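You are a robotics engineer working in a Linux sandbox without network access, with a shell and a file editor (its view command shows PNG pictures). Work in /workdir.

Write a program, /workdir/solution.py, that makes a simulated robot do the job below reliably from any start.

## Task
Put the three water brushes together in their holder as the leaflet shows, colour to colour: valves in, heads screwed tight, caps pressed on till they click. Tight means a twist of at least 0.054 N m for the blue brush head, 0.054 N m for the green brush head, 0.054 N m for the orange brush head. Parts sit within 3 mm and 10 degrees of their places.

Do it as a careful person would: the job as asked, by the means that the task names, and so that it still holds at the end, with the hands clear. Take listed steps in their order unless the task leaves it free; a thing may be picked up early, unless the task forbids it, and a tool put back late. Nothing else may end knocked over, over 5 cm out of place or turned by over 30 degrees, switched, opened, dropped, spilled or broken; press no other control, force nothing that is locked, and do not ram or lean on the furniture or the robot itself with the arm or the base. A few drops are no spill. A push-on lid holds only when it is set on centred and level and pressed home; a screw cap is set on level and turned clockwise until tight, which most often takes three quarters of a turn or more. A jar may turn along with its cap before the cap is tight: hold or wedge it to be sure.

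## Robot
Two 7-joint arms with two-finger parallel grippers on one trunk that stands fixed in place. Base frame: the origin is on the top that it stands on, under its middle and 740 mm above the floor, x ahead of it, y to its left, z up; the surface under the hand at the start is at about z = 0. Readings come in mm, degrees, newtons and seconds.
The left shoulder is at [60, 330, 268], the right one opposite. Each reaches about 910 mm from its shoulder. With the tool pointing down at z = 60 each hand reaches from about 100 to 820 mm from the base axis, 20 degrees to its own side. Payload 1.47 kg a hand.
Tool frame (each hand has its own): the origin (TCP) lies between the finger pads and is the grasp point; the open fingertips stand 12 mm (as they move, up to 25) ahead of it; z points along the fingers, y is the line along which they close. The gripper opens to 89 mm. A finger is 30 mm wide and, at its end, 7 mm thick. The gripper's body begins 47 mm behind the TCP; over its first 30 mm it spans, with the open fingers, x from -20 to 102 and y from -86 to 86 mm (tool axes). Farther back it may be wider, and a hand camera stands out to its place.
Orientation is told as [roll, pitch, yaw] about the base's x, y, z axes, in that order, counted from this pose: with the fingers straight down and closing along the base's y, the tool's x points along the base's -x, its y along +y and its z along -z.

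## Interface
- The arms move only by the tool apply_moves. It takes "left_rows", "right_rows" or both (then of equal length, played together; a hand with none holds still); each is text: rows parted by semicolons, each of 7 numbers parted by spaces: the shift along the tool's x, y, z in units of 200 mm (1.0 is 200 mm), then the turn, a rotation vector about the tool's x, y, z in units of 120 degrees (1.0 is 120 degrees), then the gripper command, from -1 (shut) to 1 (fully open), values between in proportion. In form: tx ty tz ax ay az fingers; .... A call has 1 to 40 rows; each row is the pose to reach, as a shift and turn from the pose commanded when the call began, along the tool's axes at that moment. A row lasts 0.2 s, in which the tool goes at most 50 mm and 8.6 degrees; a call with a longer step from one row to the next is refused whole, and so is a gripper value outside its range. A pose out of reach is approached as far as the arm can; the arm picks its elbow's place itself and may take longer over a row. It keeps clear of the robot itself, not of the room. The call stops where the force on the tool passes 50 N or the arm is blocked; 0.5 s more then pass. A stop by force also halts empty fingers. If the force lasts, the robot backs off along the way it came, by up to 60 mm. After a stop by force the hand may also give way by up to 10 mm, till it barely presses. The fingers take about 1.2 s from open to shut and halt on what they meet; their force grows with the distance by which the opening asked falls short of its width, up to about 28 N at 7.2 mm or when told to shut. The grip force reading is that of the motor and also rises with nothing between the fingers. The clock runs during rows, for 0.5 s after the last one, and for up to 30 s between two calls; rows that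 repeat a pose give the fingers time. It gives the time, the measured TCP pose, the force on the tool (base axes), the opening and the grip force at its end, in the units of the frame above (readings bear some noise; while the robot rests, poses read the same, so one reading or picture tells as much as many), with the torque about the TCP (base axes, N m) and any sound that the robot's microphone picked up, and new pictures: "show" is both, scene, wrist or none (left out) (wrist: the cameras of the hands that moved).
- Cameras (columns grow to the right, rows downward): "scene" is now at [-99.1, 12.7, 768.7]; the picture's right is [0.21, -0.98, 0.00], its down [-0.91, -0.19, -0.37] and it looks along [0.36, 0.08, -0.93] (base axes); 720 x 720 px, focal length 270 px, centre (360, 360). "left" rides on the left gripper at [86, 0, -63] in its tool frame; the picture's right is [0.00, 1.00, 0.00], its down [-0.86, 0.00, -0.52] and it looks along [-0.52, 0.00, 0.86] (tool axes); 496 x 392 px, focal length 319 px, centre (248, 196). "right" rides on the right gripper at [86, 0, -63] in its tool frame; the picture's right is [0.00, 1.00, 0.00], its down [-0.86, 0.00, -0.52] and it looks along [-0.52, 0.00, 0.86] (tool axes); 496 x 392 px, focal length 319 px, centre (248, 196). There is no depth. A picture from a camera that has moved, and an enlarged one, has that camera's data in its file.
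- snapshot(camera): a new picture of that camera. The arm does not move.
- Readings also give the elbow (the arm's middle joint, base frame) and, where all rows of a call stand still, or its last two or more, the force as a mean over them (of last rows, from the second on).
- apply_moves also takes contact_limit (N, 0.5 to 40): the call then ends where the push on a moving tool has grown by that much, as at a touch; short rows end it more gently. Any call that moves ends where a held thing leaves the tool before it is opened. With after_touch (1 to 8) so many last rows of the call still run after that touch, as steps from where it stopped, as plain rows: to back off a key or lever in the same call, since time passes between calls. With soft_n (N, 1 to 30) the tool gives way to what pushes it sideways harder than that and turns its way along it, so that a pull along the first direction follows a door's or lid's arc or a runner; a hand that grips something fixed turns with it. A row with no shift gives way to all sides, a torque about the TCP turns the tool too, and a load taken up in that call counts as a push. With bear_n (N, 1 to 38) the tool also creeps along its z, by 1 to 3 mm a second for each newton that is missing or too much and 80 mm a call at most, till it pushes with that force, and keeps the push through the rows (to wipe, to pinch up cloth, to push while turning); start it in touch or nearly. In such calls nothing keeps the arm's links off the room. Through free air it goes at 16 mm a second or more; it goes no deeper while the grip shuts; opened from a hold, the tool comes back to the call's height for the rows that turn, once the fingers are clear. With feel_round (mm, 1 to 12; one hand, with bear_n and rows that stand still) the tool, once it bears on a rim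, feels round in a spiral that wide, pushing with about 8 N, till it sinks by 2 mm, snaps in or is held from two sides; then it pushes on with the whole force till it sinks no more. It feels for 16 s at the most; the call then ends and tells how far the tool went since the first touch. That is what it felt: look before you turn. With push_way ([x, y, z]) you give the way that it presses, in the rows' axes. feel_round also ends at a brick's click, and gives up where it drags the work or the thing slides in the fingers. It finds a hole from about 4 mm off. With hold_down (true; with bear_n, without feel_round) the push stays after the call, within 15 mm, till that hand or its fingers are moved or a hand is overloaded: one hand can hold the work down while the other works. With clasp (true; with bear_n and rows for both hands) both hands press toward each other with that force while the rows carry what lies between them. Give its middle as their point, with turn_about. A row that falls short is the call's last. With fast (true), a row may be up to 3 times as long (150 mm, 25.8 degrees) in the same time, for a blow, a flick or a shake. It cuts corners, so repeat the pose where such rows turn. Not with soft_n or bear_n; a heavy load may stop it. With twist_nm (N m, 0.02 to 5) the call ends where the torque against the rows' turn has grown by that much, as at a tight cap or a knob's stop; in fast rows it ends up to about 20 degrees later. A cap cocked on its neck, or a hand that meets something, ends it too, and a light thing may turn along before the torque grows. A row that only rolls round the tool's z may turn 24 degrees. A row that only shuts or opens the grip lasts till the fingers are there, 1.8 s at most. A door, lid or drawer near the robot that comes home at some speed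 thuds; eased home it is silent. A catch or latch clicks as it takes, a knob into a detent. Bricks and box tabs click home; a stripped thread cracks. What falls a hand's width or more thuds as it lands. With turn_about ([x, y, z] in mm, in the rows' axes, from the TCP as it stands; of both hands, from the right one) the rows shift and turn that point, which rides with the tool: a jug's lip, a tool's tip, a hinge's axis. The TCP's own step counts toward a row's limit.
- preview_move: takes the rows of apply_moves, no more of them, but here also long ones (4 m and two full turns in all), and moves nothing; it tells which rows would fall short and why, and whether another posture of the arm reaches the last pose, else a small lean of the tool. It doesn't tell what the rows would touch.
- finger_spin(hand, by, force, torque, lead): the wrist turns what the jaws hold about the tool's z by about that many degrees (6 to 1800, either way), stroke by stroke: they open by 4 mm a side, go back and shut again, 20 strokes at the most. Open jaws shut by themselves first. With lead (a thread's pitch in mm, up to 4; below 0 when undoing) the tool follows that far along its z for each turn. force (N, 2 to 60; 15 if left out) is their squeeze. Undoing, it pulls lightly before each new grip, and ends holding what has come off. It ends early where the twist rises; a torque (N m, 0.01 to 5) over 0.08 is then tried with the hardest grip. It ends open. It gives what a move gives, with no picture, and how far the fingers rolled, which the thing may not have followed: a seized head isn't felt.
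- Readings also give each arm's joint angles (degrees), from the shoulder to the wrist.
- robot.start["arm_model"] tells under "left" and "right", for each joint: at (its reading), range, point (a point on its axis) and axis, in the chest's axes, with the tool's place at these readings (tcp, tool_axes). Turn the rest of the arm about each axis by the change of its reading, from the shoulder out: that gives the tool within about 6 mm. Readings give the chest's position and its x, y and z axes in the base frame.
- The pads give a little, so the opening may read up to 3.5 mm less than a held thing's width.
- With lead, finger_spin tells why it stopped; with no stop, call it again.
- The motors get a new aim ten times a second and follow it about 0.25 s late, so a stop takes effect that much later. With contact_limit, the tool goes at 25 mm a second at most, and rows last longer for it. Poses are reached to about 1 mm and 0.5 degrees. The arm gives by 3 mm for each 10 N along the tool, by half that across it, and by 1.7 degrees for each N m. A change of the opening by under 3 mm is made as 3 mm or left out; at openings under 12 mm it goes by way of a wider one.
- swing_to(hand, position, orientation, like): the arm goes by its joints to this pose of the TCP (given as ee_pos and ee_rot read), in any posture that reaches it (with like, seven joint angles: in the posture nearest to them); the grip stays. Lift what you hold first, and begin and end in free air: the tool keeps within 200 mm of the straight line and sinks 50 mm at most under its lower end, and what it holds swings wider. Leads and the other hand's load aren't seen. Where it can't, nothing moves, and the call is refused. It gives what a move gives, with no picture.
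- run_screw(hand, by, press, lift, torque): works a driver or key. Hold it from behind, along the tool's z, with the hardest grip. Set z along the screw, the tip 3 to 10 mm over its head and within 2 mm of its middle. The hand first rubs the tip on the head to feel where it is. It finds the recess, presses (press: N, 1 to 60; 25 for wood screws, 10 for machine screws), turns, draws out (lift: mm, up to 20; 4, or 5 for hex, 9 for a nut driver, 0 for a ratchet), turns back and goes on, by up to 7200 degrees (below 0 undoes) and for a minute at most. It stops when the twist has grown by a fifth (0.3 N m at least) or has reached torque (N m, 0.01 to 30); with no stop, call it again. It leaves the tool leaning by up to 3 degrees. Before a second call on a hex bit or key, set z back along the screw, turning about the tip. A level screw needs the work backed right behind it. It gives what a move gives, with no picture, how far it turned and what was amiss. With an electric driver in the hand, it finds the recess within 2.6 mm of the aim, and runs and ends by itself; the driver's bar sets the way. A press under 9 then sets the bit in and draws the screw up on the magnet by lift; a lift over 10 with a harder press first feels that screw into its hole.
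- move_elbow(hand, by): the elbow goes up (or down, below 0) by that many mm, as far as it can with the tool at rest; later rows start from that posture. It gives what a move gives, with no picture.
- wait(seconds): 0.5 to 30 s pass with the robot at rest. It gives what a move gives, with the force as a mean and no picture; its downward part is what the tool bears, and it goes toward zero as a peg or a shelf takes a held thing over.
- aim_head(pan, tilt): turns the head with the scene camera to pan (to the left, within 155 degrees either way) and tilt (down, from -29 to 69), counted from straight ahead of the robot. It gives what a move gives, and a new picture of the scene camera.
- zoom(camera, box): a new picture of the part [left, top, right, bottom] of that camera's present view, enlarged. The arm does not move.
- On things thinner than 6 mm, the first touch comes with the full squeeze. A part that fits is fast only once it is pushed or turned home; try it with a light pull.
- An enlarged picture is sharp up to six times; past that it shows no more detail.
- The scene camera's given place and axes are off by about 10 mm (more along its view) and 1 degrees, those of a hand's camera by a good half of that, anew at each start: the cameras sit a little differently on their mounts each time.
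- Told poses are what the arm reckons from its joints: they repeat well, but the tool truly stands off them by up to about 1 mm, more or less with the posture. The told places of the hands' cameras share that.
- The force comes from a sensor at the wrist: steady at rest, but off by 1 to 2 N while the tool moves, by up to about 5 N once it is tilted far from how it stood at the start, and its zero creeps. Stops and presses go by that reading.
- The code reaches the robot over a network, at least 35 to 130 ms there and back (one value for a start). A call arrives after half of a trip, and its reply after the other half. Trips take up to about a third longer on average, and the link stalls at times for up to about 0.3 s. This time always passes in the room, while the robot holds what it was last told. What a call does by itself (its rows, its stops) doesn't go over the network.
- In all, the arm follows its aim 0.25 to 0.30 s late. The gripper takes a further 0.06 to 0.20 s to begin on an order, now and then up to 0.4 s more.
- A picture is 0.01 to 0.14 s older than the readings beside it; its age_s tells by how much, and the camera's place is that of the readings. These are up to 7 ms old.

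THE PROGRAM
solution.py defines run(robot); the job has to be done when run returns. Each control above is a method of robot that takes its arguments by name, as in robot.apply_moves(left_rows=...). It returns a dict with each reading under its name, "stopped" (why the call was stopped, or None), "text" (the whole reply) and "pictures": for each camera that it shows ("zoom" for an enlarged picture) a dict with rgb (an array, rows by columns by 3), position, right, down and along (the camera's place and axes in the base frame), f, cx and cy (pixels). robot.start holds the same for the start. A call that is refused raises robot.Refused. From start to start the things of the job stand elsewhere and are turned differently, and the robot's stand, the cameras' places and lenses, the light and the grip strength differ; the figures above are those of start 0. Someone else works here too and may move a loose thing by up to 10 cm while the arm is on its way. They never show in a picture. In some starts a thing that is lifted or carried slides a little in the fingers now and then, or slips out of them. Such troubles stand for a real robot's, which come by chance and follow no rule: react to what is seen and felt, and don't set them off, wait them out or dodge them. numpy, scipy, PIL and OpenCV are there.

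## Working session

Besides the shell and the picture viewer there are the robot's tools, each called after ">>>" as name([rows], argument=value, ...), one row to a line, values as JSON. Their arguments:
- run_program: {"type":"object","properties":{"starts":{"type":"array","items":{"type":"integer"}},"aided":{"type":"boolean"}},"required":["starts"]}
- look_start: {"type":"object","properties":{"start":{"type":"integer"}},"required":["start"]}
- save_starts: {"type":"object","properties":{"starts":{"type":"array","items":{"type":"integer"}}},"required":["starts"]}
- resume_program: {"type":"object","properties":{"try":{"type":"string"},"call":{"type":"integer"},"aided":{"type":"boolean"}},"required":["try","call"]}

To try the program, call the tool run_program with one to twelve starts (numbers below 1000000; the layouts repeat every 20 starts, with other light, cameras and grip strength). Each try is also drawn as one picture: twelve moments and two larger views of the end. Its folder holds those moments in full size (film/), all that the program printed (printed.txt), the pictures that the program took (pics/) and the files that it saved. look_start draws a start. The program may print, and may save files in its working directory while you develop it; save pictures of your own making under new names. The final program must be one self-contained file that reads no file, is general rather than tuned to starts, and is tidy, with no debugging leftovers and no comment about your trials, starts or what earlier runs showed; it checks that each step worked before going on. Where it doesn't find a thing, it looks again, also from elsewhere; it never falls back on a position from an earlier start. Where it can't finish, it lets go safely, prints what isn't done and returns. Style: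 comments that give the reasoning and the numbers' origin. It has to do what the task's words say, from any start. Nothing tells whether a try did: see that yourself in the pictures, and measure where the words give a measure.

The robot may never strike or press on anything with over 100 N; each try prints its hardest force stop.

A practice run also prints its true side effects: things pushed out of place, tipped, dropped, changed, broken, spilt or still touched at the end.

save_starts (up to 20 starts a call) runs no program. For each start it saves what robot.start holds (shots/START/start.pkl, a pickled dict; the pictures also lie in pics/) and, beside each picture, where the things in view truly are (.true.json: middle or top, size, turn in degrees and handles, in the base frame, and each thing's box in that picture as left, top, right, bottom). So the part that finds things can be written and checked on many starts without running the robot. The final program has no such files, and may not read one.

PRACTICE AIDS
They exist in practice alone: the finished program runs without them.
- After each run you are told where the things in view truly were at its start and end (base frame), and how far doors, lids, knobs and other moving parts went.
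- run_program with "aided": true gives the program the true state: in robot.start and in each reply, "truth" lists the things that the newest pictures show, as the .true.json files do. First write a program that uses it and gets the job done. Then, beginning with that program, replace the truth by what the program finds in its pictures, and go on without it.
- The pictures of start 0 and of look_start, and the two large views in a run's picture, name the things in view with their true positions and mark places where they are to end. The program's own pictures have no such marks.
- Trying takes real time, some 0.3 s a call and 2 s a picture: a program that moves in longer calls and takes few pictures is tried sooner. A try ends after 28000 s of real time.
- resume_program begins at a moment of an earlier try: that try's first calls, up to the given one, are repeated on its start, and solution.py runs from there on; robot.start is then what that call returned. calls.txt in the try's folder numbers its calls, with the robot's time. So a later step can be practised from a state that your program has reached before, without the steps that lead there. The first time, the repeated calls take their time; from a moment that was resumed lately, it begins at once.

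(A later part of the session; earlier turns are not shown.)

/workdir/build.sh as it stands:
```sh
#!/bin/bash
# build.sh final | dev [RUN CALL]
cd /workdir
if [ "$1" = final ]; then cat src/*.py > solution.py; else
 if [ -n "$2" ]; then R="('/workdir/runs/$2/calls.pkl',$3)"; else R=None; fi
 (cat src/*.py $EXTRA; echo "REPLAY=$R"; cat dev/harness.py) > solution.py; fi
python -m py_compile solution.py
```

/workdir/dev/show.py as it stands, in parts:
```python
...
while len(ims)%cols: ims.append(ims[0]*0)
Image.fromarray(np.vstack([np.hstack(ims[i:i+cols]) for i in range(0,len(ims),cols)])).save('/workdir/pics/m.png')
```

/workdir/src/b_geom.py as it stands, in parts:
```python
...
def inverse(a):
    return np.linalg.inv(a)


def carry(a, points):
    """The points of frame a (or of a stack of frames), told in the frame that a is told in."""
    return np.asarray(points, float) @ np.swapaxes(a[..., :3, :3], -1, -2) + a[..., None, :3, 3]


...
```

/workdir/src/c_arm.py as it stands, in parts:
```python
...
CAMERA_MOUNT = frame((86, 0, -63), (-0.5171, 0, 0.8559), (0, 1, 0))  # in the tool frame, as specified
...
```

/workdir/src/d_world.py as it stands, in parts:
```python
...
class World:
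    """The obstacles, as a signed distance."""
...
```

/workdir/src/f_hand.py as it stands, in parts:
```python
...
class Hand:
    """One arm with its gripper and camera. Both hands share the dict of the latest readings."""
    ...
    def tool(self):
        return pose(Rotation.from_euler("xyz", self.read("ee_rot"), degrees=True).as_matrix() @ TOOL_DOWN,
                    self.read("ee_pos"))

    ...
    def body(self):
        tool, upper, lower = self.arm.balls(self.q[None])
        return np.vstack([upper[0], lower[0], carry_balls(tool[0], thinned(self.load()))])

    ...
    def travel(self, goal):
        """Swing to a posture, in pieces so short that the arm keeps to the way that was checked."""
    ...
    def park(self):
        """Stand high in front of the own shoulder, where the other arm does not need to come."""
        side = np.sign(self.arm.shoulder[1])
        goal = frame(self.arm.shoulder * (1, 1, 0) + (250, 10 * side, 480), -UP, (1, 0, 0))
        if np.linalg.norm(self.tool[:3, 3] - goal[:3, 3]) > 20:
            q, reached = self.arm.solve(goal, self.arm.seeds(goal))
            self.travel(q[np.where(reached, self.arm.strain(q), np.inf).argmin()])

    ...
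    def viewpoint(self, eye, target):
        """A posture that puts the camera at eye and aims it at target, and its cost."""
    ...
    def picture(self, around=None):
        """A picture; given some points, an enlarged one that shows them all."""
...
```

```bash
cd /workdir && cut -c1-260 runs/012_start0/log.txt; cat > dev/sheet.py <<'EOF'
# sheet.py RUN cols [first last | list]  -> pics/m.png   (env SC = scale)
import sys,os,glob,numpy as np,cv2
fs=sorted(glob.glob(f'/workdir/runs/{sys.argv[1]}*/pics/*.png'),key=lambda f:int(os.path.basename(f).split('_')[0])); cols=int(sys.argv[2])
num=lambda f:int(os.path.basename(f).split('_')[0])
if len(sys.argv)>4: fs=[f for f in fs if int(sys.argv[3])<=num(f)<=int(sys.argv[4])]
elif len(sys.argv)>3: fs=[f for f in fs if num(f) in eval(sys.argv[3])]
else: fs=[f for f in fs if num(f)>0]
sc=float(os.environ.get('SC','.75')); ims=[]
for f in fs:
    im=cv2.resize(cv2.imread(f),(int(496*sc),int(392*sc)),interpolation=cv2.INTER_AREA); cv2.putText(im,os.path.basename(f)[:-4],(3,14),0,.5,(0,255,255),1); ims.append(im)
while len(ims)%cols: ims.append(ims[0]*0)
cv2.imwrite('/workdir/pics/m.png',np.vstack([np.hstack(ims[i:i+cols]) for i in range(0,len(ims),cols)]))
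EOF
SC=0.9 python dev/sheet.py 012 4; ls -la runs/012_start0 runs/012_start0/pics | head -40
```

```text
[600. 470.]
  #1 t4 swing_ r [309.7, -340.0, 480.0] [0.0, 0.0, 179.9] F [0.2, 0.2, 0.1] Tz -0.01 w 88.8 q [-3, -34, 0, 105, 0, 110, -2] {'like': [-1.9, -34.5, -0.2, 105.0, -0.1, 109.5, -2.1]}  
left 380 340 450 0.8042789548601104
  #2 t5 swing_ l [431.7, 319.8, 318.8] [5.3, 22.5, -27.0] F [-0.4, 0.0, -0.2] Tz -0.01 w 88.8 q [-96, -58, 67, 104, 30, 108, 116] {'like': [-96.5, -59.5, 66.4, 104.0, 30.7, 108.4, 114.4]}  
  #3 snapshot left
left 380 340 210 0.949974533190995
  #4 t7 swing_ l [463.6, 310.0, 453.7] [-3.5, 12.2, -87.8] F [0.2, -0.1, 0.3] Tz 0.0 w 88.8 q [-89, -33, 66, 84, 18, 108, 72] {'like': [-88.4, -33.1, 65.7, 84.3, 18.3, 107.9, 72.4]}  
  #5 t9 swing_ l [373.2, 305.7, 420.2] [-7.9, 17.3, -117.8] F [0.1, 0.2, 0.3] Tz 0.0 w 88.8 q [-46, -41, 39, 112, 6, 96, 52] {'like': [-47.6, -42.0, 39.9, 112.3, 7.4, 96.4, 50.4]}  
  #6 t10 swing_ l [309.3, 321.0, 332.4] [-10.6, 10.8, -155.9] F [0.1, -0.1, 0.0] Tz 0.01 w 88.8 q [-6, -51, 14, 140, -4, 85, 29] {'like': [-6.2, -50.7, 14.1, 140.5, -3.6, 84.6, 28.6]}  
  #7 snapshot left
left 370 170 450 0.9111177507715914
  #8 t14 swing_ l [409.1, 205.5, 317.8] [-10.3, 25.0, 54.5] F [0.1, 0.0, 0.3] Tz -0.02 w 88.8 q [-2, -20, 4, 125, 28, 81, -127] {'like': [-2.8, -20.6, 5.0, 125.5, 28.8, 81.3, -127.4]}  
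  #9 snapshot left
left 370 170 210 0.5514918202020723
  #10 t17 swing_ l [313.9, 205.0, 326.7] [19.0, 18.5, 129.8] F [0.2, 0.4, 0.0] Tz -0.03 w 88.8 q [-2, -42, 4, 139, 29, 86, -55] {'like': [-3.2, -42.1, 5.1, 139.4, 29.5, 86.6, -55.7]}  
  #11 snapshot left
  #12 t19 swing_ l [310.2, 340.6, 480.1] [0.0, 0.0, 179.9] F [0.2, -0.1, 0.0] Tz -0.01 w 88.8 q [-2, -34, 0, 105, 0, 110, -2] {'like': [-1.9, -34.5, -0.2, 104.9, -0.1, 109.5, -2.1]}  
right 370 30 450 0.8469013388660346
  #13 t22 swing_ r [423.9, 10.5, 320.3] [5.7, 21.5, -27.2] F [-0.1, 0.0, 0.0] Tz -0.01 w 88.8 q [29, 7, 5, 95, 21, 84, -122] {'like': [35.2, 6.8, -2.5, 95.2, 21.8, 84.4, -122.5]}  
  #14 snapshot right
right 370 30 210 0.8268593273163244
  #15 t26 swing_ r [301.2, 10.2, 331.6] [-10.2, 12.1, -155.5] F [0.1, 0.1, 0.3] Tz -0.01 w 88.8 q [53, -24, 0, 128, 4, 61, 26] {'like': [54.9, -24.3, -1.4, 128.3, 2.9, 60.7, 26.9]}  
  #16 snapshot right
right 380 -140 450 0.8948996413807813
  #17 t30 swing_ r [417.3, -175.5, 316.1] [9.5, 26.0, -55.3] F [0.0, 0.4, 0.0] Tz 0.01 w 88.8 q [14, -18, -5, 124, 26, 78, -120] {'like': [12.0, -17.7, -3.8, 123.7, 26.7, 78.3, -120.7]}  
  #18 snapshot right
right 380 -140 210 0.6164854153233547
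  #19 t34 swing_ r [309.1, -159.3, 333.2] [-10.4, 11.0, -155.9] F [0.0, 0.1, 0.1] Tz 0.0 w 88.8 q [29, -45, -2, 141, 9, 73, 1] {'like': [29.4, -45.4, -1.6, 140.7, 9.0, 73.3, 1.2]}  
  #20 snapshot right
  #21 t35 swing_ r [310.0, -339.9, 480.2] [-0.1, 0.3, 180.0] F [-0.3, 0.0, 0.2] Tz 0.0 w 88.8 q [-2, -35, 0, 105, 0, 109, -2] {'like': [-1.9, -34.5, -0.2, 105.0, -0.1, 109.5, -2.1]}  
cpu 3
runs/012_start0:
total 4604
drwxr-xr-x  4 agent agent    4096 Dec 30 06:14 .
drwxr-xr-x 13 agent agent    4096 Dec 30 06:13 ..
-rw-r--r--  1 agent agent 3664015 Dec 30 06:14 calls.pkl
-rw-r--r--  1 agent agent     385 Jan  1  1970 calls.txt
drwxr-xr-x  2 agent agent    4096 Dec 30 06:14 film
-rw-r--r--  1 agent agent  989306 Jan  1  1970 film.png
-rw-r--r--  1 agent agent    2867 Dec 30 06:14 log.txt
drwxr-xr-x  2 agent agent    4096 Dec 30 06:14 pics
-rw-r--r--  1 agent agent      82 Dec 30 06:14 printed.txt
-rw-r--r--  1 agent agent   25086 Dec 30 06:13 solution.py

runs/012_start0/pics:
total 3552
drwxr-xr-x 2 agent agent   4096 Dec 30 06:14 .
drwxr-xr-x 4 agent agent   4096 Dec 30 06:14 ..
-rw-r--r-- 1 agent agent    192 Jan  1  1970 000_left.json
-rw-r--r-- 1 agent agent 276039 Jan  1  1970 000_left.png
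-rw-r--r-- 1 agent agent    188 Jan  1  1970 000_right.json
-rw-r--r-- 1 agent agent 263401 Jan  1  1970 000_right.png
-rw-r--r-- 1 agent agent    193 Jan  1  1970 000_scene.json
-rw-r--r-- 1 agent agent 752041 Jan  1  1970 000_scene.png
-rw-r--r-- 1 agent agent    195 Jan  1  1970 003_left.json
-rw-r--r-- 1 agent agent 280161 Jan  1  1970 003_left.png
-rw-r--r-- 1 agent agent    198 Jan  1  1970 008_left.json
-rw-r--r-- 1 agent agent 276051 Jan  1  1970 008_left.png
-rw-r--r-- 1 agent agent    196 Jan  1  1970 011_left.json
-rw-r--r-- 1 agent agent 313495 Jan  1  1970 011_left.png
-rw-r--r-- 1 agent agent    198 Jan  1  1970 013_left.json
-rw-r--r-- 1 agent agent 289325 Jan  1  1970 013_left.png
-rw-r--r-- 1 agent agent    194 Jan  1  1970 017_right.json
-rw-r--r-- 1 agent agent 292546 Jan  1  1970 017_right.png
-rw-r--r-- 1 agent agent    195 Jan  1  1970 019_right.json
-rw-r--r-- 1 agent agent 276590 Jan  1  1970 019_right.png
-rw-r--r-- 1 agent agent    196 Jan  1  1970 022_right.json
-rw-r--r-- 1 agent agent 270144 Jan  1  1970 022_right.png
-rw-r--r-- 1 agent agent    197 Jan  1  1970 024_right.json
-rw-r--r-- 1 agent agent 273469 Jan  1  1970 024_right.png
```

View /workdir/pics/m.png

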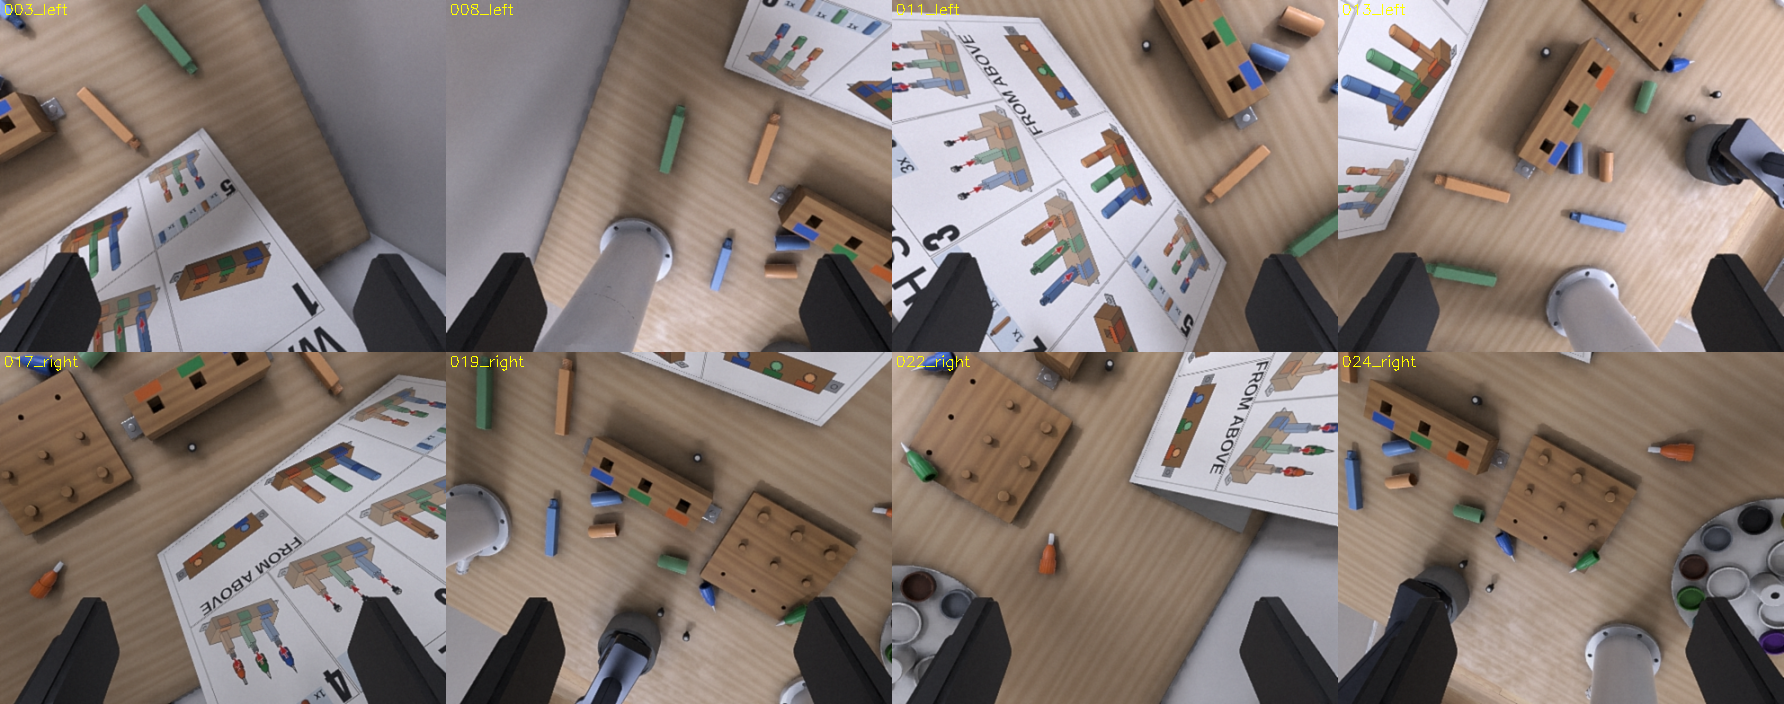

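```bash
cd /workdir && cat runs/012_start0/calls.txt | head -12; cat > dev/s1.py <<'EOF'
class Picture:
    def __init__(self, data, hand): pass
def run(robot):
    readings=dict(robot.start); world=World()
    L,R=hands=[Hand(robot,n,readings,world) for n in('left','right')]; L.other,R.other=R,L
    world.walls=np.max([world.walls]+[(h.body()[:,:2]+h.body()[:,3:]).max(0)+15 for h in hands],0)
    R.park(); done={}
    for h,stations in((L,[(380,340),(370,170)]),(R,[(370,30),(380,-140)])):
        if h is R: L.park()
        for x,y in stations:
            for tx in (440,210):
                q,c=h.viewpoint(np.array([x,y,410.]),(tx,y,0))
                if q is None: print('none',x,y,tx); continue
                h.travel(q); h.picture()
                for t in list(readings['truth']):
                    if not any(k in t['name'] for k in('barrel','valve','head','cap')): continue
                    c=np.array(t['centre']); key=(t['name'],*np.round(c[:2]/8)); v=carry(inverse(h.tool@CAMERA_MOUNT),[c])[0]; u=v[:2]/v[2]*319
                    if abs(u[0])>200 or not -160<u[1]<(150 if abs(u[0])<100 else 50) or abs(c[1]-y)>215: continue
                    if y in done.setdefault(key,[]): continue
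                    done[key].append(y); r=max(t['size'])/2+12
                    h.picture(c+r*np.vstack([np.eye(3)[:2],-np.eye(3)[:2],[[.7,.7,0],[-.7,.7,0],[.7,-.7,0],[-.7,-.7,0]]]))
EOF
EXTRA=dev/s1.py ./build.sh dev
```

```text
1 3.5 s swing_to
2 4.9 s swing_to
3 5.0 s snapshot
4 7.1 s swing_to
5 8.7 s swing_to
6 10.3 s swing_to
7 10.3 s snapshot
8 14.4 s swing_to
9 14.5 s snapshot
10 16.9 s swing_to
11 17.0 s snapshot
12 18.8 s swing_to
```

>>> run_program(starts=[0,1,2,3,4,5,6,7,8,9], aided=true)

```text
start 0: the program ran to its end; ended at 37 s after 47 calls; force stops 0; side effects: none; picture: runs/013_start0/film.png
truly, at the start (base frame, mm): blue brush barrel middle [120.0, 201.0, 8.0], turned -74.0 degrees; flow valve middle [326.0, 46.0, 9.0], turned -53.0 degrees; blue brush head middle [143.0, -76.0, 8.0], turned -44.0 degrees; green brush head middle [187.0, -188.0, 22.0], turned -111.0 degrees; green brush cap middle [167.0, 4.0, 10.0], turned -167.0 degrees; orange brush head middle [382.0, -213.0, 8.0], turned -158.0 degrees; orange brush cap middle [161.0, 123.0, 10.0], turned -146.0 degrees; water brush leaflet middle [498.0, 149.0, 133.0], turned -83.0 degrees; peg board middle [245.0, -122.0, 11.0], turned -91.0 degrees
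truly, at the end (base frame, mm): blue brush barrel middle [120.0, 201.0, 8.0], turned -74.0 degrees; flow valve middle [79.0, -19.0, 9.0], turned 126.0 degrees; green brush barrel middle [263.0, 361.0, 8.0], turned -78.0 degrees; flow valve middle [326.0, 46.0, 9.0], turned -53.0 degrees; orange brush barrel middle [311.0, 247.0, 8.0], turned -76.0 degrees; flow valve middle [61.0, -76.0, 9.0], turned -156.0 degrees; blue brush head middle [143.0, -76.0, 8.0], turned -44.0 degrees; blue brush cap middle [212.0, 137.0, 10.0], turned 36.0 degrees; green brush head middle [187.0, -188.0, 22.0], turned -111.0 degrees; green brush cap middle [167.0, 4.0, 10.0], turned -167.0 degrees; orange brush head middle [382.0, -213.0, 8.0], turned -158.0 degrees; orange brush cap middle [161.0, 123.0, 10.0], turned -146.0 degrees; peg board middle [245.0, -122.0, 11.0], turned -91.0 degrees; water brush leaflet middle [498.0, 149.0, 133.0], turned -83.0 degrees
cpu 5

start 1: the program ran to its end; ended at 30 s after 47 calls; force stops 0; side effects: none; picture: runs/013_start1/film.png
truly, at the start (base frame, mm): blue brush barrel middle [326.0, 306.0, 8.0], turned -83.0 degrees; flow valve middle [354.0, 45.0, 9.0], turned 38.0 degrees; green brush barrel middle [299.0, 379.0, 8.0], turned -86.0 degrees; flow valve middle [387.0, 74.0, 9.0], turned 41.0 degrees; orange brush barrel middle [411.0, 210.0, 8.0], turned -58.0 degrees; flow valve middle [448.0, 27.0, 9.0], turned 66.0 degrees; blue brush head middle [189.0, -120.0, 12.0], turned 71.0 degrees; blue brush cap middle [176.0, -150.0, 10.0], turned -77.0 degrees; green brush head middle [157.0, -9.0, 8.0], turned -39.0 degrees; green brush cap middle [342.0, -23.0, 18.0], turned -21.0 degrees; orange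 brush head middle [423.0, -121.0, 8.0], turned 25.0 degrees; orange brush cap middle [238.0, 210.0, 10.0], turned -177.0 degrees; peg board middle [284.0, -120.0, 11.0], turned -89.0 degrees; water brush leaflet middle [590.0, 157.0, 133.0], turned -91.0 degrees; palette disc middle [335.0, -428.0, 18.0], turned -90.0 degrees
truly, at the end (base frame, mm): blue brush barrel middle [326.0, 306.0, 8.0], turned -83.0 degrees; flow valve middle [354.0, 45.0, 9.0], turned 38.0 degrees; green brush barrel middle [299.0, 379.0, 8.0], turned -86.0 degrees; flow valve middle [387.0, 74.0, 9.0], turned 41.0 degrees; orange brush barrel middle [411.0, 210.0, 8.0], turned -58.0 degrees; flow valve middle [448.0, 27.0, 9.0], turned 66.0 degrees; blue brush head middle [189.0, -120.0, 12.0], turned 71.0 degrees; blue brush cap middle [176.0, -150.0, 10.0], turned -77.0 degrees; green brush head middle [157.0, -9.0, 8.0], turned -39.0 degrees; green brush cap middle [342.0, -23.0, 18.0], turned -21.0 degrees; orange brush head middle [423.0, -121.0, 8.0], turned 25.0 degrees; orange brush cap middle [238.0, 210.0, 10.0], turned -177.0 degrees; peg board middle [284.0, -120.0, 11.0], turned -89.0 degrees
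cpu 4

start 2: the program ran to its end; ended at 34 s after 43 calls; force stops 0; side effects: none; picture: runs/013_start2/film.png
truly, at the start (base frame, mm): blue brush barrel middle [459.0, 296.0, 8.0], turned -101.0 degrees; flow valve middle [311.0, 284.0, 9.0], turned -79.0 degrees; green brush barrel middle [335.0, 478.0, 8.0], turned -123.0 degrees; flow valve middle [451.0, 10.0, 9.0], turned -153.0 degrees; orange brush barrel middle [350.0, 373.0, 8.0], turned -65.0 degrees; flow valve middle [297.0, 157.0, 9.0], turned -159.0 degrees; blue brush head middle [228.0, 140.0, 8.0], turned 131.0 degrees; blue brush cap middle [225.0, 74.0, 10.0], turned 54.0 degrees; green brush head middle [486.0, 111.0, 8.0], turned -158.0 degrees; green brush cap middle [280.0, 204.0, 10.0], turned -167.0 degrees; orange brush head middle [203.0, 0.0, 8.0], turned -157.0 degrees; orange brush cap middle [435.0, 91.0, 10.0], turned 160.0 degrees; water brush leaflet middle [636.0, 75.0, 133.0], turned -92.0 degrees; peg board middle [345.0, -25.0, 11.0], turned -90.0 degrees
truly, at the end (base frame, mm): blue brush barrel middle [459.0, 296.0, 8.0], turned -101.0 degrees; flow valve middle [311.0, 284.0, 9.0], turned -79.0 degrees; green brush barrel middle [335.0, 478.0, 8.0], turned -123.0 degrees; flow valve middle [451.0, 10.0, 9.0], turned -153.0 degrees; orange brush barrel middle [350.0, 373.0, 8.0], turned -65.0 degrees; flow valve middle [297.0, 157.0, 9.0], turned -159.0 degrees; blue brush head middle [228.0, 140.0, 8.0], turned 131.0 degrees; blue brush cap middle [225.0, 74.0, 10.0], turned 54.0 degrees; green brush head middle [486.0, 111.0, 8.0], turned -158.0 degrees; green brush cap middle [280.0, 204.0, 10.0], turned -167.0 degrees; orange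 brush head middle [203.0, 0.0, 8.0], turned -157.0 degrees; orange brush cap middle [435.0, 91.0, 10.0], turned 160.0 degrees; peg board middle [345.0, -25.0, 11.0], turned -90.0 degrees; palette disc middle [385.0, -328.0, 18.0], turned -90.0 degrees
cpu 4

start 3: the program ran to its end; ended at 38 s after 44 calls; force stops 0; side effects: none; picture: runs/013_start3/film.png
truly, at the start (base frame, mm): blue brush barrel middle [246.0, 353.0, 8.0], turned -105.0 degrees; flow valve middle [125.0, -71.0, 9.0], turned 113.0 degrees; green brush barrel middle [446.0, 338.0, 8.0], turned -101.0 degrees; flow valve middle [441.0, -99.0, 9.0], turned 78.0 degrees; orange brush barrel middle [285.0, 279.0, 8.0], turned -119.0 degrees; flow valve middle [177.0, 71.0, 9.0], turned -27.0 degrees; blue brush head middle [217.0, -36.0, 8.0], turned 18.0 degrees; blue brush cap middle [265.0, -194.0, 10.0], turned 47.0 degrees; green brush head middle [198.0, 4.0, 8.0], turned -60.0 degrees; green brush cap middle [410.0, 68.0, 10.0], turned 15.0 degrees; orange brush head middle [449.0, 20.0, 8.0], turned -177.0 degrees; orange brush cap middle [294.0, 235.0, 10.0], turned 35.0 degrees; water brush leaflet middle [610.0, 68.0, 133.0], turned -84.0 degrees; peg board middle [335.0, -86.0, 11.0], turned -89.0 degrees; palette disc middle [385.0, -378.0, 18.0], turned -90.0 degrees
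truly, at the end (base frame, mm): blue brush barrel middle [246.0, 353.0, 8.0], turned -105.0 degrees; flow valve middle [125.0, -71.0, 9.0], turned 113.0 degrees; green brush barrel middle [446.0, 338.0, 8.0], turned -101.0 degrees; flow valve middle [441.0, -99.0, 9.0], turned 78.0 degrees; orange brush barrel middle [285.0, 279.0, 8.0], turned -119.0 degrees; flow valve middle [177.0, 71.0, 9.0], turned -27.0 degrees; blue brush head middle [217.0, -36.0, 8.0], turned 18.0 degrees; blue brush cap middle [265.0, -194.0, 10.0], turned 47.0 degrees; green brush head middle [198.0, 4.0, 8.0], turned -60.0 degrees; green brush cap middle [410.0, 68.0, 10.0], turned 15.0 degrees; orange brush head middle [449.0, 20.0, 8.0], turned -177.0 degrees; orange brush cap middle [294.0, 235.0, 10.0], turned 35.0 degrees; peg board middle [335.0, -86.0, 11.0], turned -89.0 degrees; palette disc middle [385.0, -378.0, 18.0], turned -90.0 degrees; water brush leaflet middle [610.0, 68.0, 133.0], turned -84.0 degrees
cpu 4

start 4: the program ran to its end; ended at 40 s after 48 calls; force stops 0; side effects: none; picture: runs/013_start4/film.png
truly, at the start (base frame, mm): blue brush barrel middle [254.0, 288.0, 8.0], turned -96.0 degrees; flow valve middle [375.0, 169.0, 9.0], turned 107.0 degrees; green brush barrel middle [267.0, 372.0, 8.0], turned -127.0 degrees; flow valve middle [192.0, 206.0, 9.0], turned 65.0 degrees; orange brush barrel middle [294.0, 224.0, 8.0], turned -118.0 degrees; flow valve middle [472.0, -113.0, 9.0], turned -147.0 degrees; blue brush head middle [445.0, -192.0, 8.0], turned -106.0 degrees; blue brush cap middle [175.0, 109.0, 10.0], turned 161.0 degrees; green brush head middle [165.0, 7.0, 8.0], turned 68.0 degrees; green brush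 cap middle [165.0, -194.0, 10.0], turned -89.0 degrees; orange brush head middle [403.0, 14.0, 8.0], turned 13.0 degrees; orange brush cap middle [215.0, 27.0, 10.0], turned -179.0 degrees; water brush leaflet middle [572.0, 166.0, 133.0], turned -94.0 degrees; peg board middle [295.0, -125.0, 11.0], turned -90.0 degrees
truly, at the end (base frame, mm): blue brush barrel middle [254.0, 288.0, 8.0], turned -96.0 degrees; flow valve middle [375.0, 169.0, 9.0], turned 107.0 degrees; green brush barrel middle [267.0, 372.0, 8.0], turned -127.0 degrees; flow valve middle [192.0, 206.0, 9.0], turned 65.0 degrees; orange brush barrel middle [294.0, 224.0, 8.0], turned -118.0 degrees; flow valve middle [472.0, -113.0, 9.0], turned -147.0 degrees; blue brush head middle [445.0, -192.0, 8.0], turned -106.0 degrees; blue brush cap middle [175.0, 109.0, 10.0], turned 161.0 degrees; green brush head middle [165.0, 7.0, 8.0], turned 68.0 degrees; green brush cap middle [165.0, -194.0, 10.0], turned -89.0 degrees; orange brush head middle [403.0, 14.0, 8.0], turned 13.0 degrees; orange brush cap middle [215.0, 27.0, 10.0], turned -179.0 degrees; peg board middle [295.0, -125.0, 11.0], turned -90.0 degrees
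cpu 4

start 5: the program ran to its end; ended at 34 s after 40 calls; force stops 0; side effects: none; picture: runs/013_start5/film.png
truly, at the start (base frame, mm): blue brush barrel middle [358.0, 343.0, 8.0], turned -93.0 degrees; flow valve middle [230.0, 343.0, 9.0], turned -148.0 degrees; green brush barrel middle [443.0, 431.0, 8.0], turned -75.0 degrees; flow valve middle [329.0, 100.0, 9.0], turned 161.0 degrees; orange brush barrel middle [358.0, 298.0, 8.0], turned -88.0 degrees; blue brush head middle [208.0, -54.0, 8.0], turned -154.0 degrees; blue brush cap middle [299.0, 213.0, 10.0], turned 92.0 degrees; green brush head middle [380.0, -53.0, 22.0], turned -51.0 degrees; green brush cap middle [469.0, -182.0, 10.0], turned 4.0 degrees; orange brush head middle [442.0, -172.0, 8.0], turned 161.0 degrees; orange brush cap middle [226.0, 67.0, 10.0], turned -166.0 degrees; peg board middle [345.0, -114.0, 11.0], turned -89.0 degrees; water brush leaflet middle [604.0, 30.0, 133.0], turned -91.0 degrees; palette disc middle [385.0, -378.0, 18.0], turned -90.0 degrees
truly, at the end (base frame, mm): blue brush barrel middle [358.0, 343.0, 8.0], turned -93.0 degrees; flow valve middle [230.0, 343.0, 9.0], turned -148.0 degrees; green brush barrel middle [443.0, 431.0, 8.0], turned -75.0 degrees; flow valve middle [329.0, 100.0, 9.0], turned 161.0 degrees; orange brush barrel middle [358.0, 298.0, 8.0], turned -88.0 degrees; flow valve middle [131.0, -87.0, 9.0], turned 6.0 degrees; blue brush head middle [208.0, -54.0, 8.0], turned -154.0 degrees; blue brush cap middle [299.0, 213.0, 10.0], turned 92.0 degrees; green brush head middle [380.0, -53.0, 22.0], turned -51.0 degrees; green brush cap middle [469.0, -182.0, 10.0], turned 4.0 degrees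; orange brush head middle [442.0, -172.0, 8.0], turned 161.0 degrees; orange brush cap middle [226.0, 67.0, 10.0], turned -166.0 degrees; peg board middle [345.0, -114.0, 11.0], turned -89.0 degrees; water brush leaflet middle [604.0, 30.0, 133.0], turned -91.0 degrees; palette disc middle [385.0, -378.0, 18.0], turned -90.0 degrees
cpu 4

start 6: the program ran to its end; ended at 36 s after 44 calls; force stops 0; side effects: none; picture: runs/013_start6/film.png
truly, at the start (base frame, mm): blue brush barrel middle [294.0, 346.0, 8.0], turned -76.0 degrees; flow valve middle [208.0, 316.0, 9.0], turned 102.0 degrees; green brush barrel middle [301.0, 421.0, 8.0], turned -65.0 degrees; flow valve middle [386.0, 160.0, 9.0], turned -71.0 degrees; orange brush barrel middle [333.0, 296.0, 8.0], turned -90.0 degrees; flow valve middle [188.0, -70.0, 9.0], turned 43.0 degrees; blue brush head middle [375.0, -220.0, 8.0], turned 159.0 degrees; blue brush cap middle [191.0, -139.0, 10.0], turned 35.0 degrees; green brush head middle [176.0, 215.0, 8.0], turned -137.0 degrees; green brush cap middle [332.0, 24.0, 10.0], turned -67.0 degrees; orange brush head middle [383.0, -81.0, 8.0], turned -9.0 degrees; orange brush cap middle [422.0, 85.0, 10.0], turned 44.0 degrees; water brush leaflet middle [576.0, 194.0, 133.0], turned -86.0 degrees; peg board middle [295.0, -75.0, 11.0], turned -90.0 degrees; palette disc middle [335.0, -378.0, 18.0], turned -90.0 degrees
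truly, at the end (base frame, mm): blue brush barrel middle [294.0, 346.0, 8.0], turned -76.0 degrees; flow valve middle [208.0, 316.0, 9.0], turned 102.0 degrees; green brush barrel middle [301.0, 421.0, 8.0], turned -65.0 degrees; flow valve middle [386.0, 160.0, 9.0], turned -71.0 degrees; orange brush barrel middle [333.0, 296.0, 8.0], turned -90.0 degrees; flow valve middle [188.0, -70.0, 9.0], turned 43.0 degrees; blue brush head middle [375.0, -220.0, 8.0], turned 159.0 degrees; blue brush cap middle [191.0, -139.0, 10.0], turned 35.0 degrees; green brush head middle [176.0, 215.0, 8.0], turned -137.0 degrees; green brush cap middle [332.0, 24.0, 10.0], turned -67.0 degrees; orange brush head middle [383.0, -81.0, 8.0], turned -9.0 degrees; orange brush cap middle [422.0, 85.0, 10.0], turned 44.0 degrees; peg board middle [295.0, -75.0, 11.0], turned -90.0 degrees; palette disc middle [335.0, -378.0, 18.0], turned -90.0 degrees
cpu 5

start 7: the program ran to its end; ended at 40 s after 48 calls; force stops 0; side effects: none; picture: runs/013_start7/film.png
truly, at the start (base frame, mm): blue brush barrel middle [185.0, 212.0, 8.0], turned -98.0 degrees; flow valve middle [315.0, -13.0, 15.0], turned -28.0 degrees; green brush barrel middle [160.0, 276.0, 8.0], turned -66.0 degrees; flow valve middle [234.0, 13.0, 9.0], turned -57.0 degrees; orange brush barrel middle [393.0, 250.0, 8.0], turned -91.0 degrees; flow valve middle [455.0, 0.0, 9.0], turned 30.0 degrees; blue brush cap middle [256.0, -42.0, 24.0], turned -24.0 degrees; green brush head middle [414.0, 130.0, 8.0], turned -169.0 degrees; orange brush head middle [435.0, -77.0, 8.0], turned 52.0 degrees; orange brush cap middle [373.0, 195.0, 10.0], turned -83.0 degrees; water brush leaflet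 middle [587.0, 164.0, 133.0], turned -92.0 degrees; peg board middle [293.0, -122.0, 11.0], turned -93.0 degrees; palette disc middle [335.0, -428.0, 18.0], turned -90.0 degrees
truly, at the end (base frame, mm): blue brush barrel middle [185.0, 212.0, 8.0], turned -98.0 degrees; flow valve middle [315.0, -13.0, 15.0], turned -28.0 degrees; green brush barrel middle [160.0, 276.0, 8.0], turned -66.0 degrees; flow valve middle [234.0, 13.0, 9.0], turned -57.0 degrees; orange brush barrel middle [393.0, 250.0, 8.0], turned -91.0 degrees; flow valve middle [455.0, 0.0, 9.0], turned 30.0 degrees; blue brush head middle [289.0, -253.0, 8.0], turned -148.0 degrees; blue brush cap middle [256.0, -42.0, 24.0], turned -24.0 degrees; green brush head middle [414.0, 130.0, 8.0], turned -169.0 degrees; green brush cap middle [236.0, -284.0, 10.0], turned -110.0 degrees; orange brush head middle [435.0, -77.0, 8.0], turned 52.0 degrees; orange brush cap middle [373.0, 195.0, 10.0], turned -83.0 degrees; peg board middle [293.0, -122.0, 11.0], turned -93.0 degrees; palette disc middle [335.0, -428.0, 18.0], turned -90.0 degrees
cpu 5

start 8: the program ran to its end; ended at 39 s after 42 calls; force stops 0; side effects: none; picture: runs/013_start8/film.png
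truly, at the start (base frame, mm): blue brush barrel middle [234.0, 290.0, 8.0], turned -82.0 degrees; flow valve middle [166.0, 249.0, 9.0], turned 43.0 degrees; green brush barrel middle [345.0, 395.0, 8.0], turned -98.0 degrees; flow valve middle [464.0, -138.0, 9.0], turned 48.0 degrees; orange brush barrel middle [345.0, 256.0, 8.0], turned -122.0 degrees; flow valve middle [421.0, -182.0, 9.0], turned 160.0 degrees; blue brush cap middle [184.0, -36.0, 10.0], turned 176.0 degrees; green brush head middle [444.0, 48.0, 8.0], turned -86.0 degrees; green brush cap middle [200.0, -107.0, 10.0], turned -14.0 degrees; orange brush head middle [228.0, -6.0, 8.0], turned 95.0 degrees; orange brush cap middle [383.0, -22.0, 10.0], turned -29.0 degrees; water brush leaflet middle [587.0, 89.0, 133.0], turned -89.0 degrees; palette disc middle [335.0, -428.0, 18.0], turned -90.0 degrees; peg board middle [295.0, -125.0, 11.0], turned -90.0 degrees; palette leaflet middle [589.0, -690.0, 133.0], turned -90.0 degrees
truly, at the end (base frame, mm): blue brush barrel middle [234.0, 290.0, 8.0], turned -82.0 degrees; flow valve middle [166.0, 249.0, 9.0], turned 43.0 degrees; green brush barrel middle [345.0, 395.0, 8.0], turned -98.0 degrees; flow valve middle [464.0, -138.0, 9.0], turned 48.0 degrees; orange brush barrel middle [345.0, 256.0, 8.0], turned -122.0 degrees; flow valve middle [421.0, -182.0, 9.0], turned 160.0 degrees; blue brush head middle [172.0, -252.0, 8.0], turned 177.0 degrees; blue brush cap middle [184.0, -36.0, 10.0], turned 176.0 degrees; green brush head middle [444.0, 48.0, 8.0], turned -86.0 degrees; green brush cap middle [200.0, -107.0, 10.0], turned -14.0 degrees; orange brush head middle [228.0, -6.0, 8.0], turned 95.0 degrees; orange brush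 cap middle [383.0, -22.0, 10.0], turned -29.0 degrees; peg board middle [295.0, -125.0, 11.0], turned -90.0 degrees; water brush leaflet middle [587.0, 89.0, 133.0], turned -89.0 degrees
cpu 4

start 9: the program ran to its end; ended at 34 s after 48 calls; force stops 0; side effects: none; picture: runs/013_start9/film.png
truly, at the start (base frame, mm): blue brush barrel middle [288.0, 350.0, 8.0], turned -106.0 degrees; flow valve middle [419.0, 262.0, 9.0], turned 101.0 degrees; green brush barrel middle [473.0, 378.0, 8.0], turned -103.0 degrees; flow valve middle [451.0, 155.0, 9.0], turned -87.0 degrees; orange brush barrel middle [343.0, 299.0, 8.0], turned -86.0 degrees; flow valve middle [359.0, 31.0, 12.0], turned 169.0 degrees; blue brush head middle [206.0, 50.0, 8.0], turned -156.0 degrees; blue brush cap middle [413.0, 108.0, 10.0], turned -11.0 degrees; green brush head middle [324.0, 243.0, 8.0], turned -90.0 degrees; green brush cap middle [490.0, 41.0, 10.0], turned 27.0 degrees; orange brush head middle [354.0, -186.0, 8.0], turned -135.0 degrees; orange brush cap middle [239.0, 201.0, 10.0], turned -83.0 degrees; water brush leaflet middle [642.0, 56.0, 133.0], turned -92.0 degrees; peg board middle [345.0, -75.0, 11.0], turned -90.0 degrees
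truly, at the end (base frame, mm): blue brush barrel middle [288.0, 350.0, 8.0], turned -106.0 degrees; flow valve middle [419.0, 262.0, 9.0], turned 101.0 degrees; green brush barrel middle [473.0, 378.0, 8.0], turned -103.0 degrees; flow valve middle [451.0, 155.0, 9.0], turned -87.0 degrees; orange brush barrel middle [343.0, 299.0, 8.0], turned -86.0 degrees; flow valve middle [359.0, 31.0, 12.0], turned 169.0 degrees; blue brush head middle [206.0, 50.0, 8.0], turned -156.0 degrees; blue brush cap middle [413.0, 108.0, 10.0], turned -11.0 degrees; green brush head middle [324.0, 243.0, 8.0], turned -90.0 degrees; green brush cap middle [490.0, 41.0, 10.0], turned 27.0 degrees; orange brush head middle [354.0, -186.0, 8.0], turned -135.0 degrees; orange brush cap middle [239.0, 201.0, 10.0], turned -83.0 degrees; peg board middle [345.0, -75.0, 11.0], turned -90.0 degrees; palette disc middle [385.0, -378.0, 18.0], turned -90.0 degrees; water brush leaflet middle [642.0, 56.0, 133.0], turned -92.0 degrees
cpu 5
```

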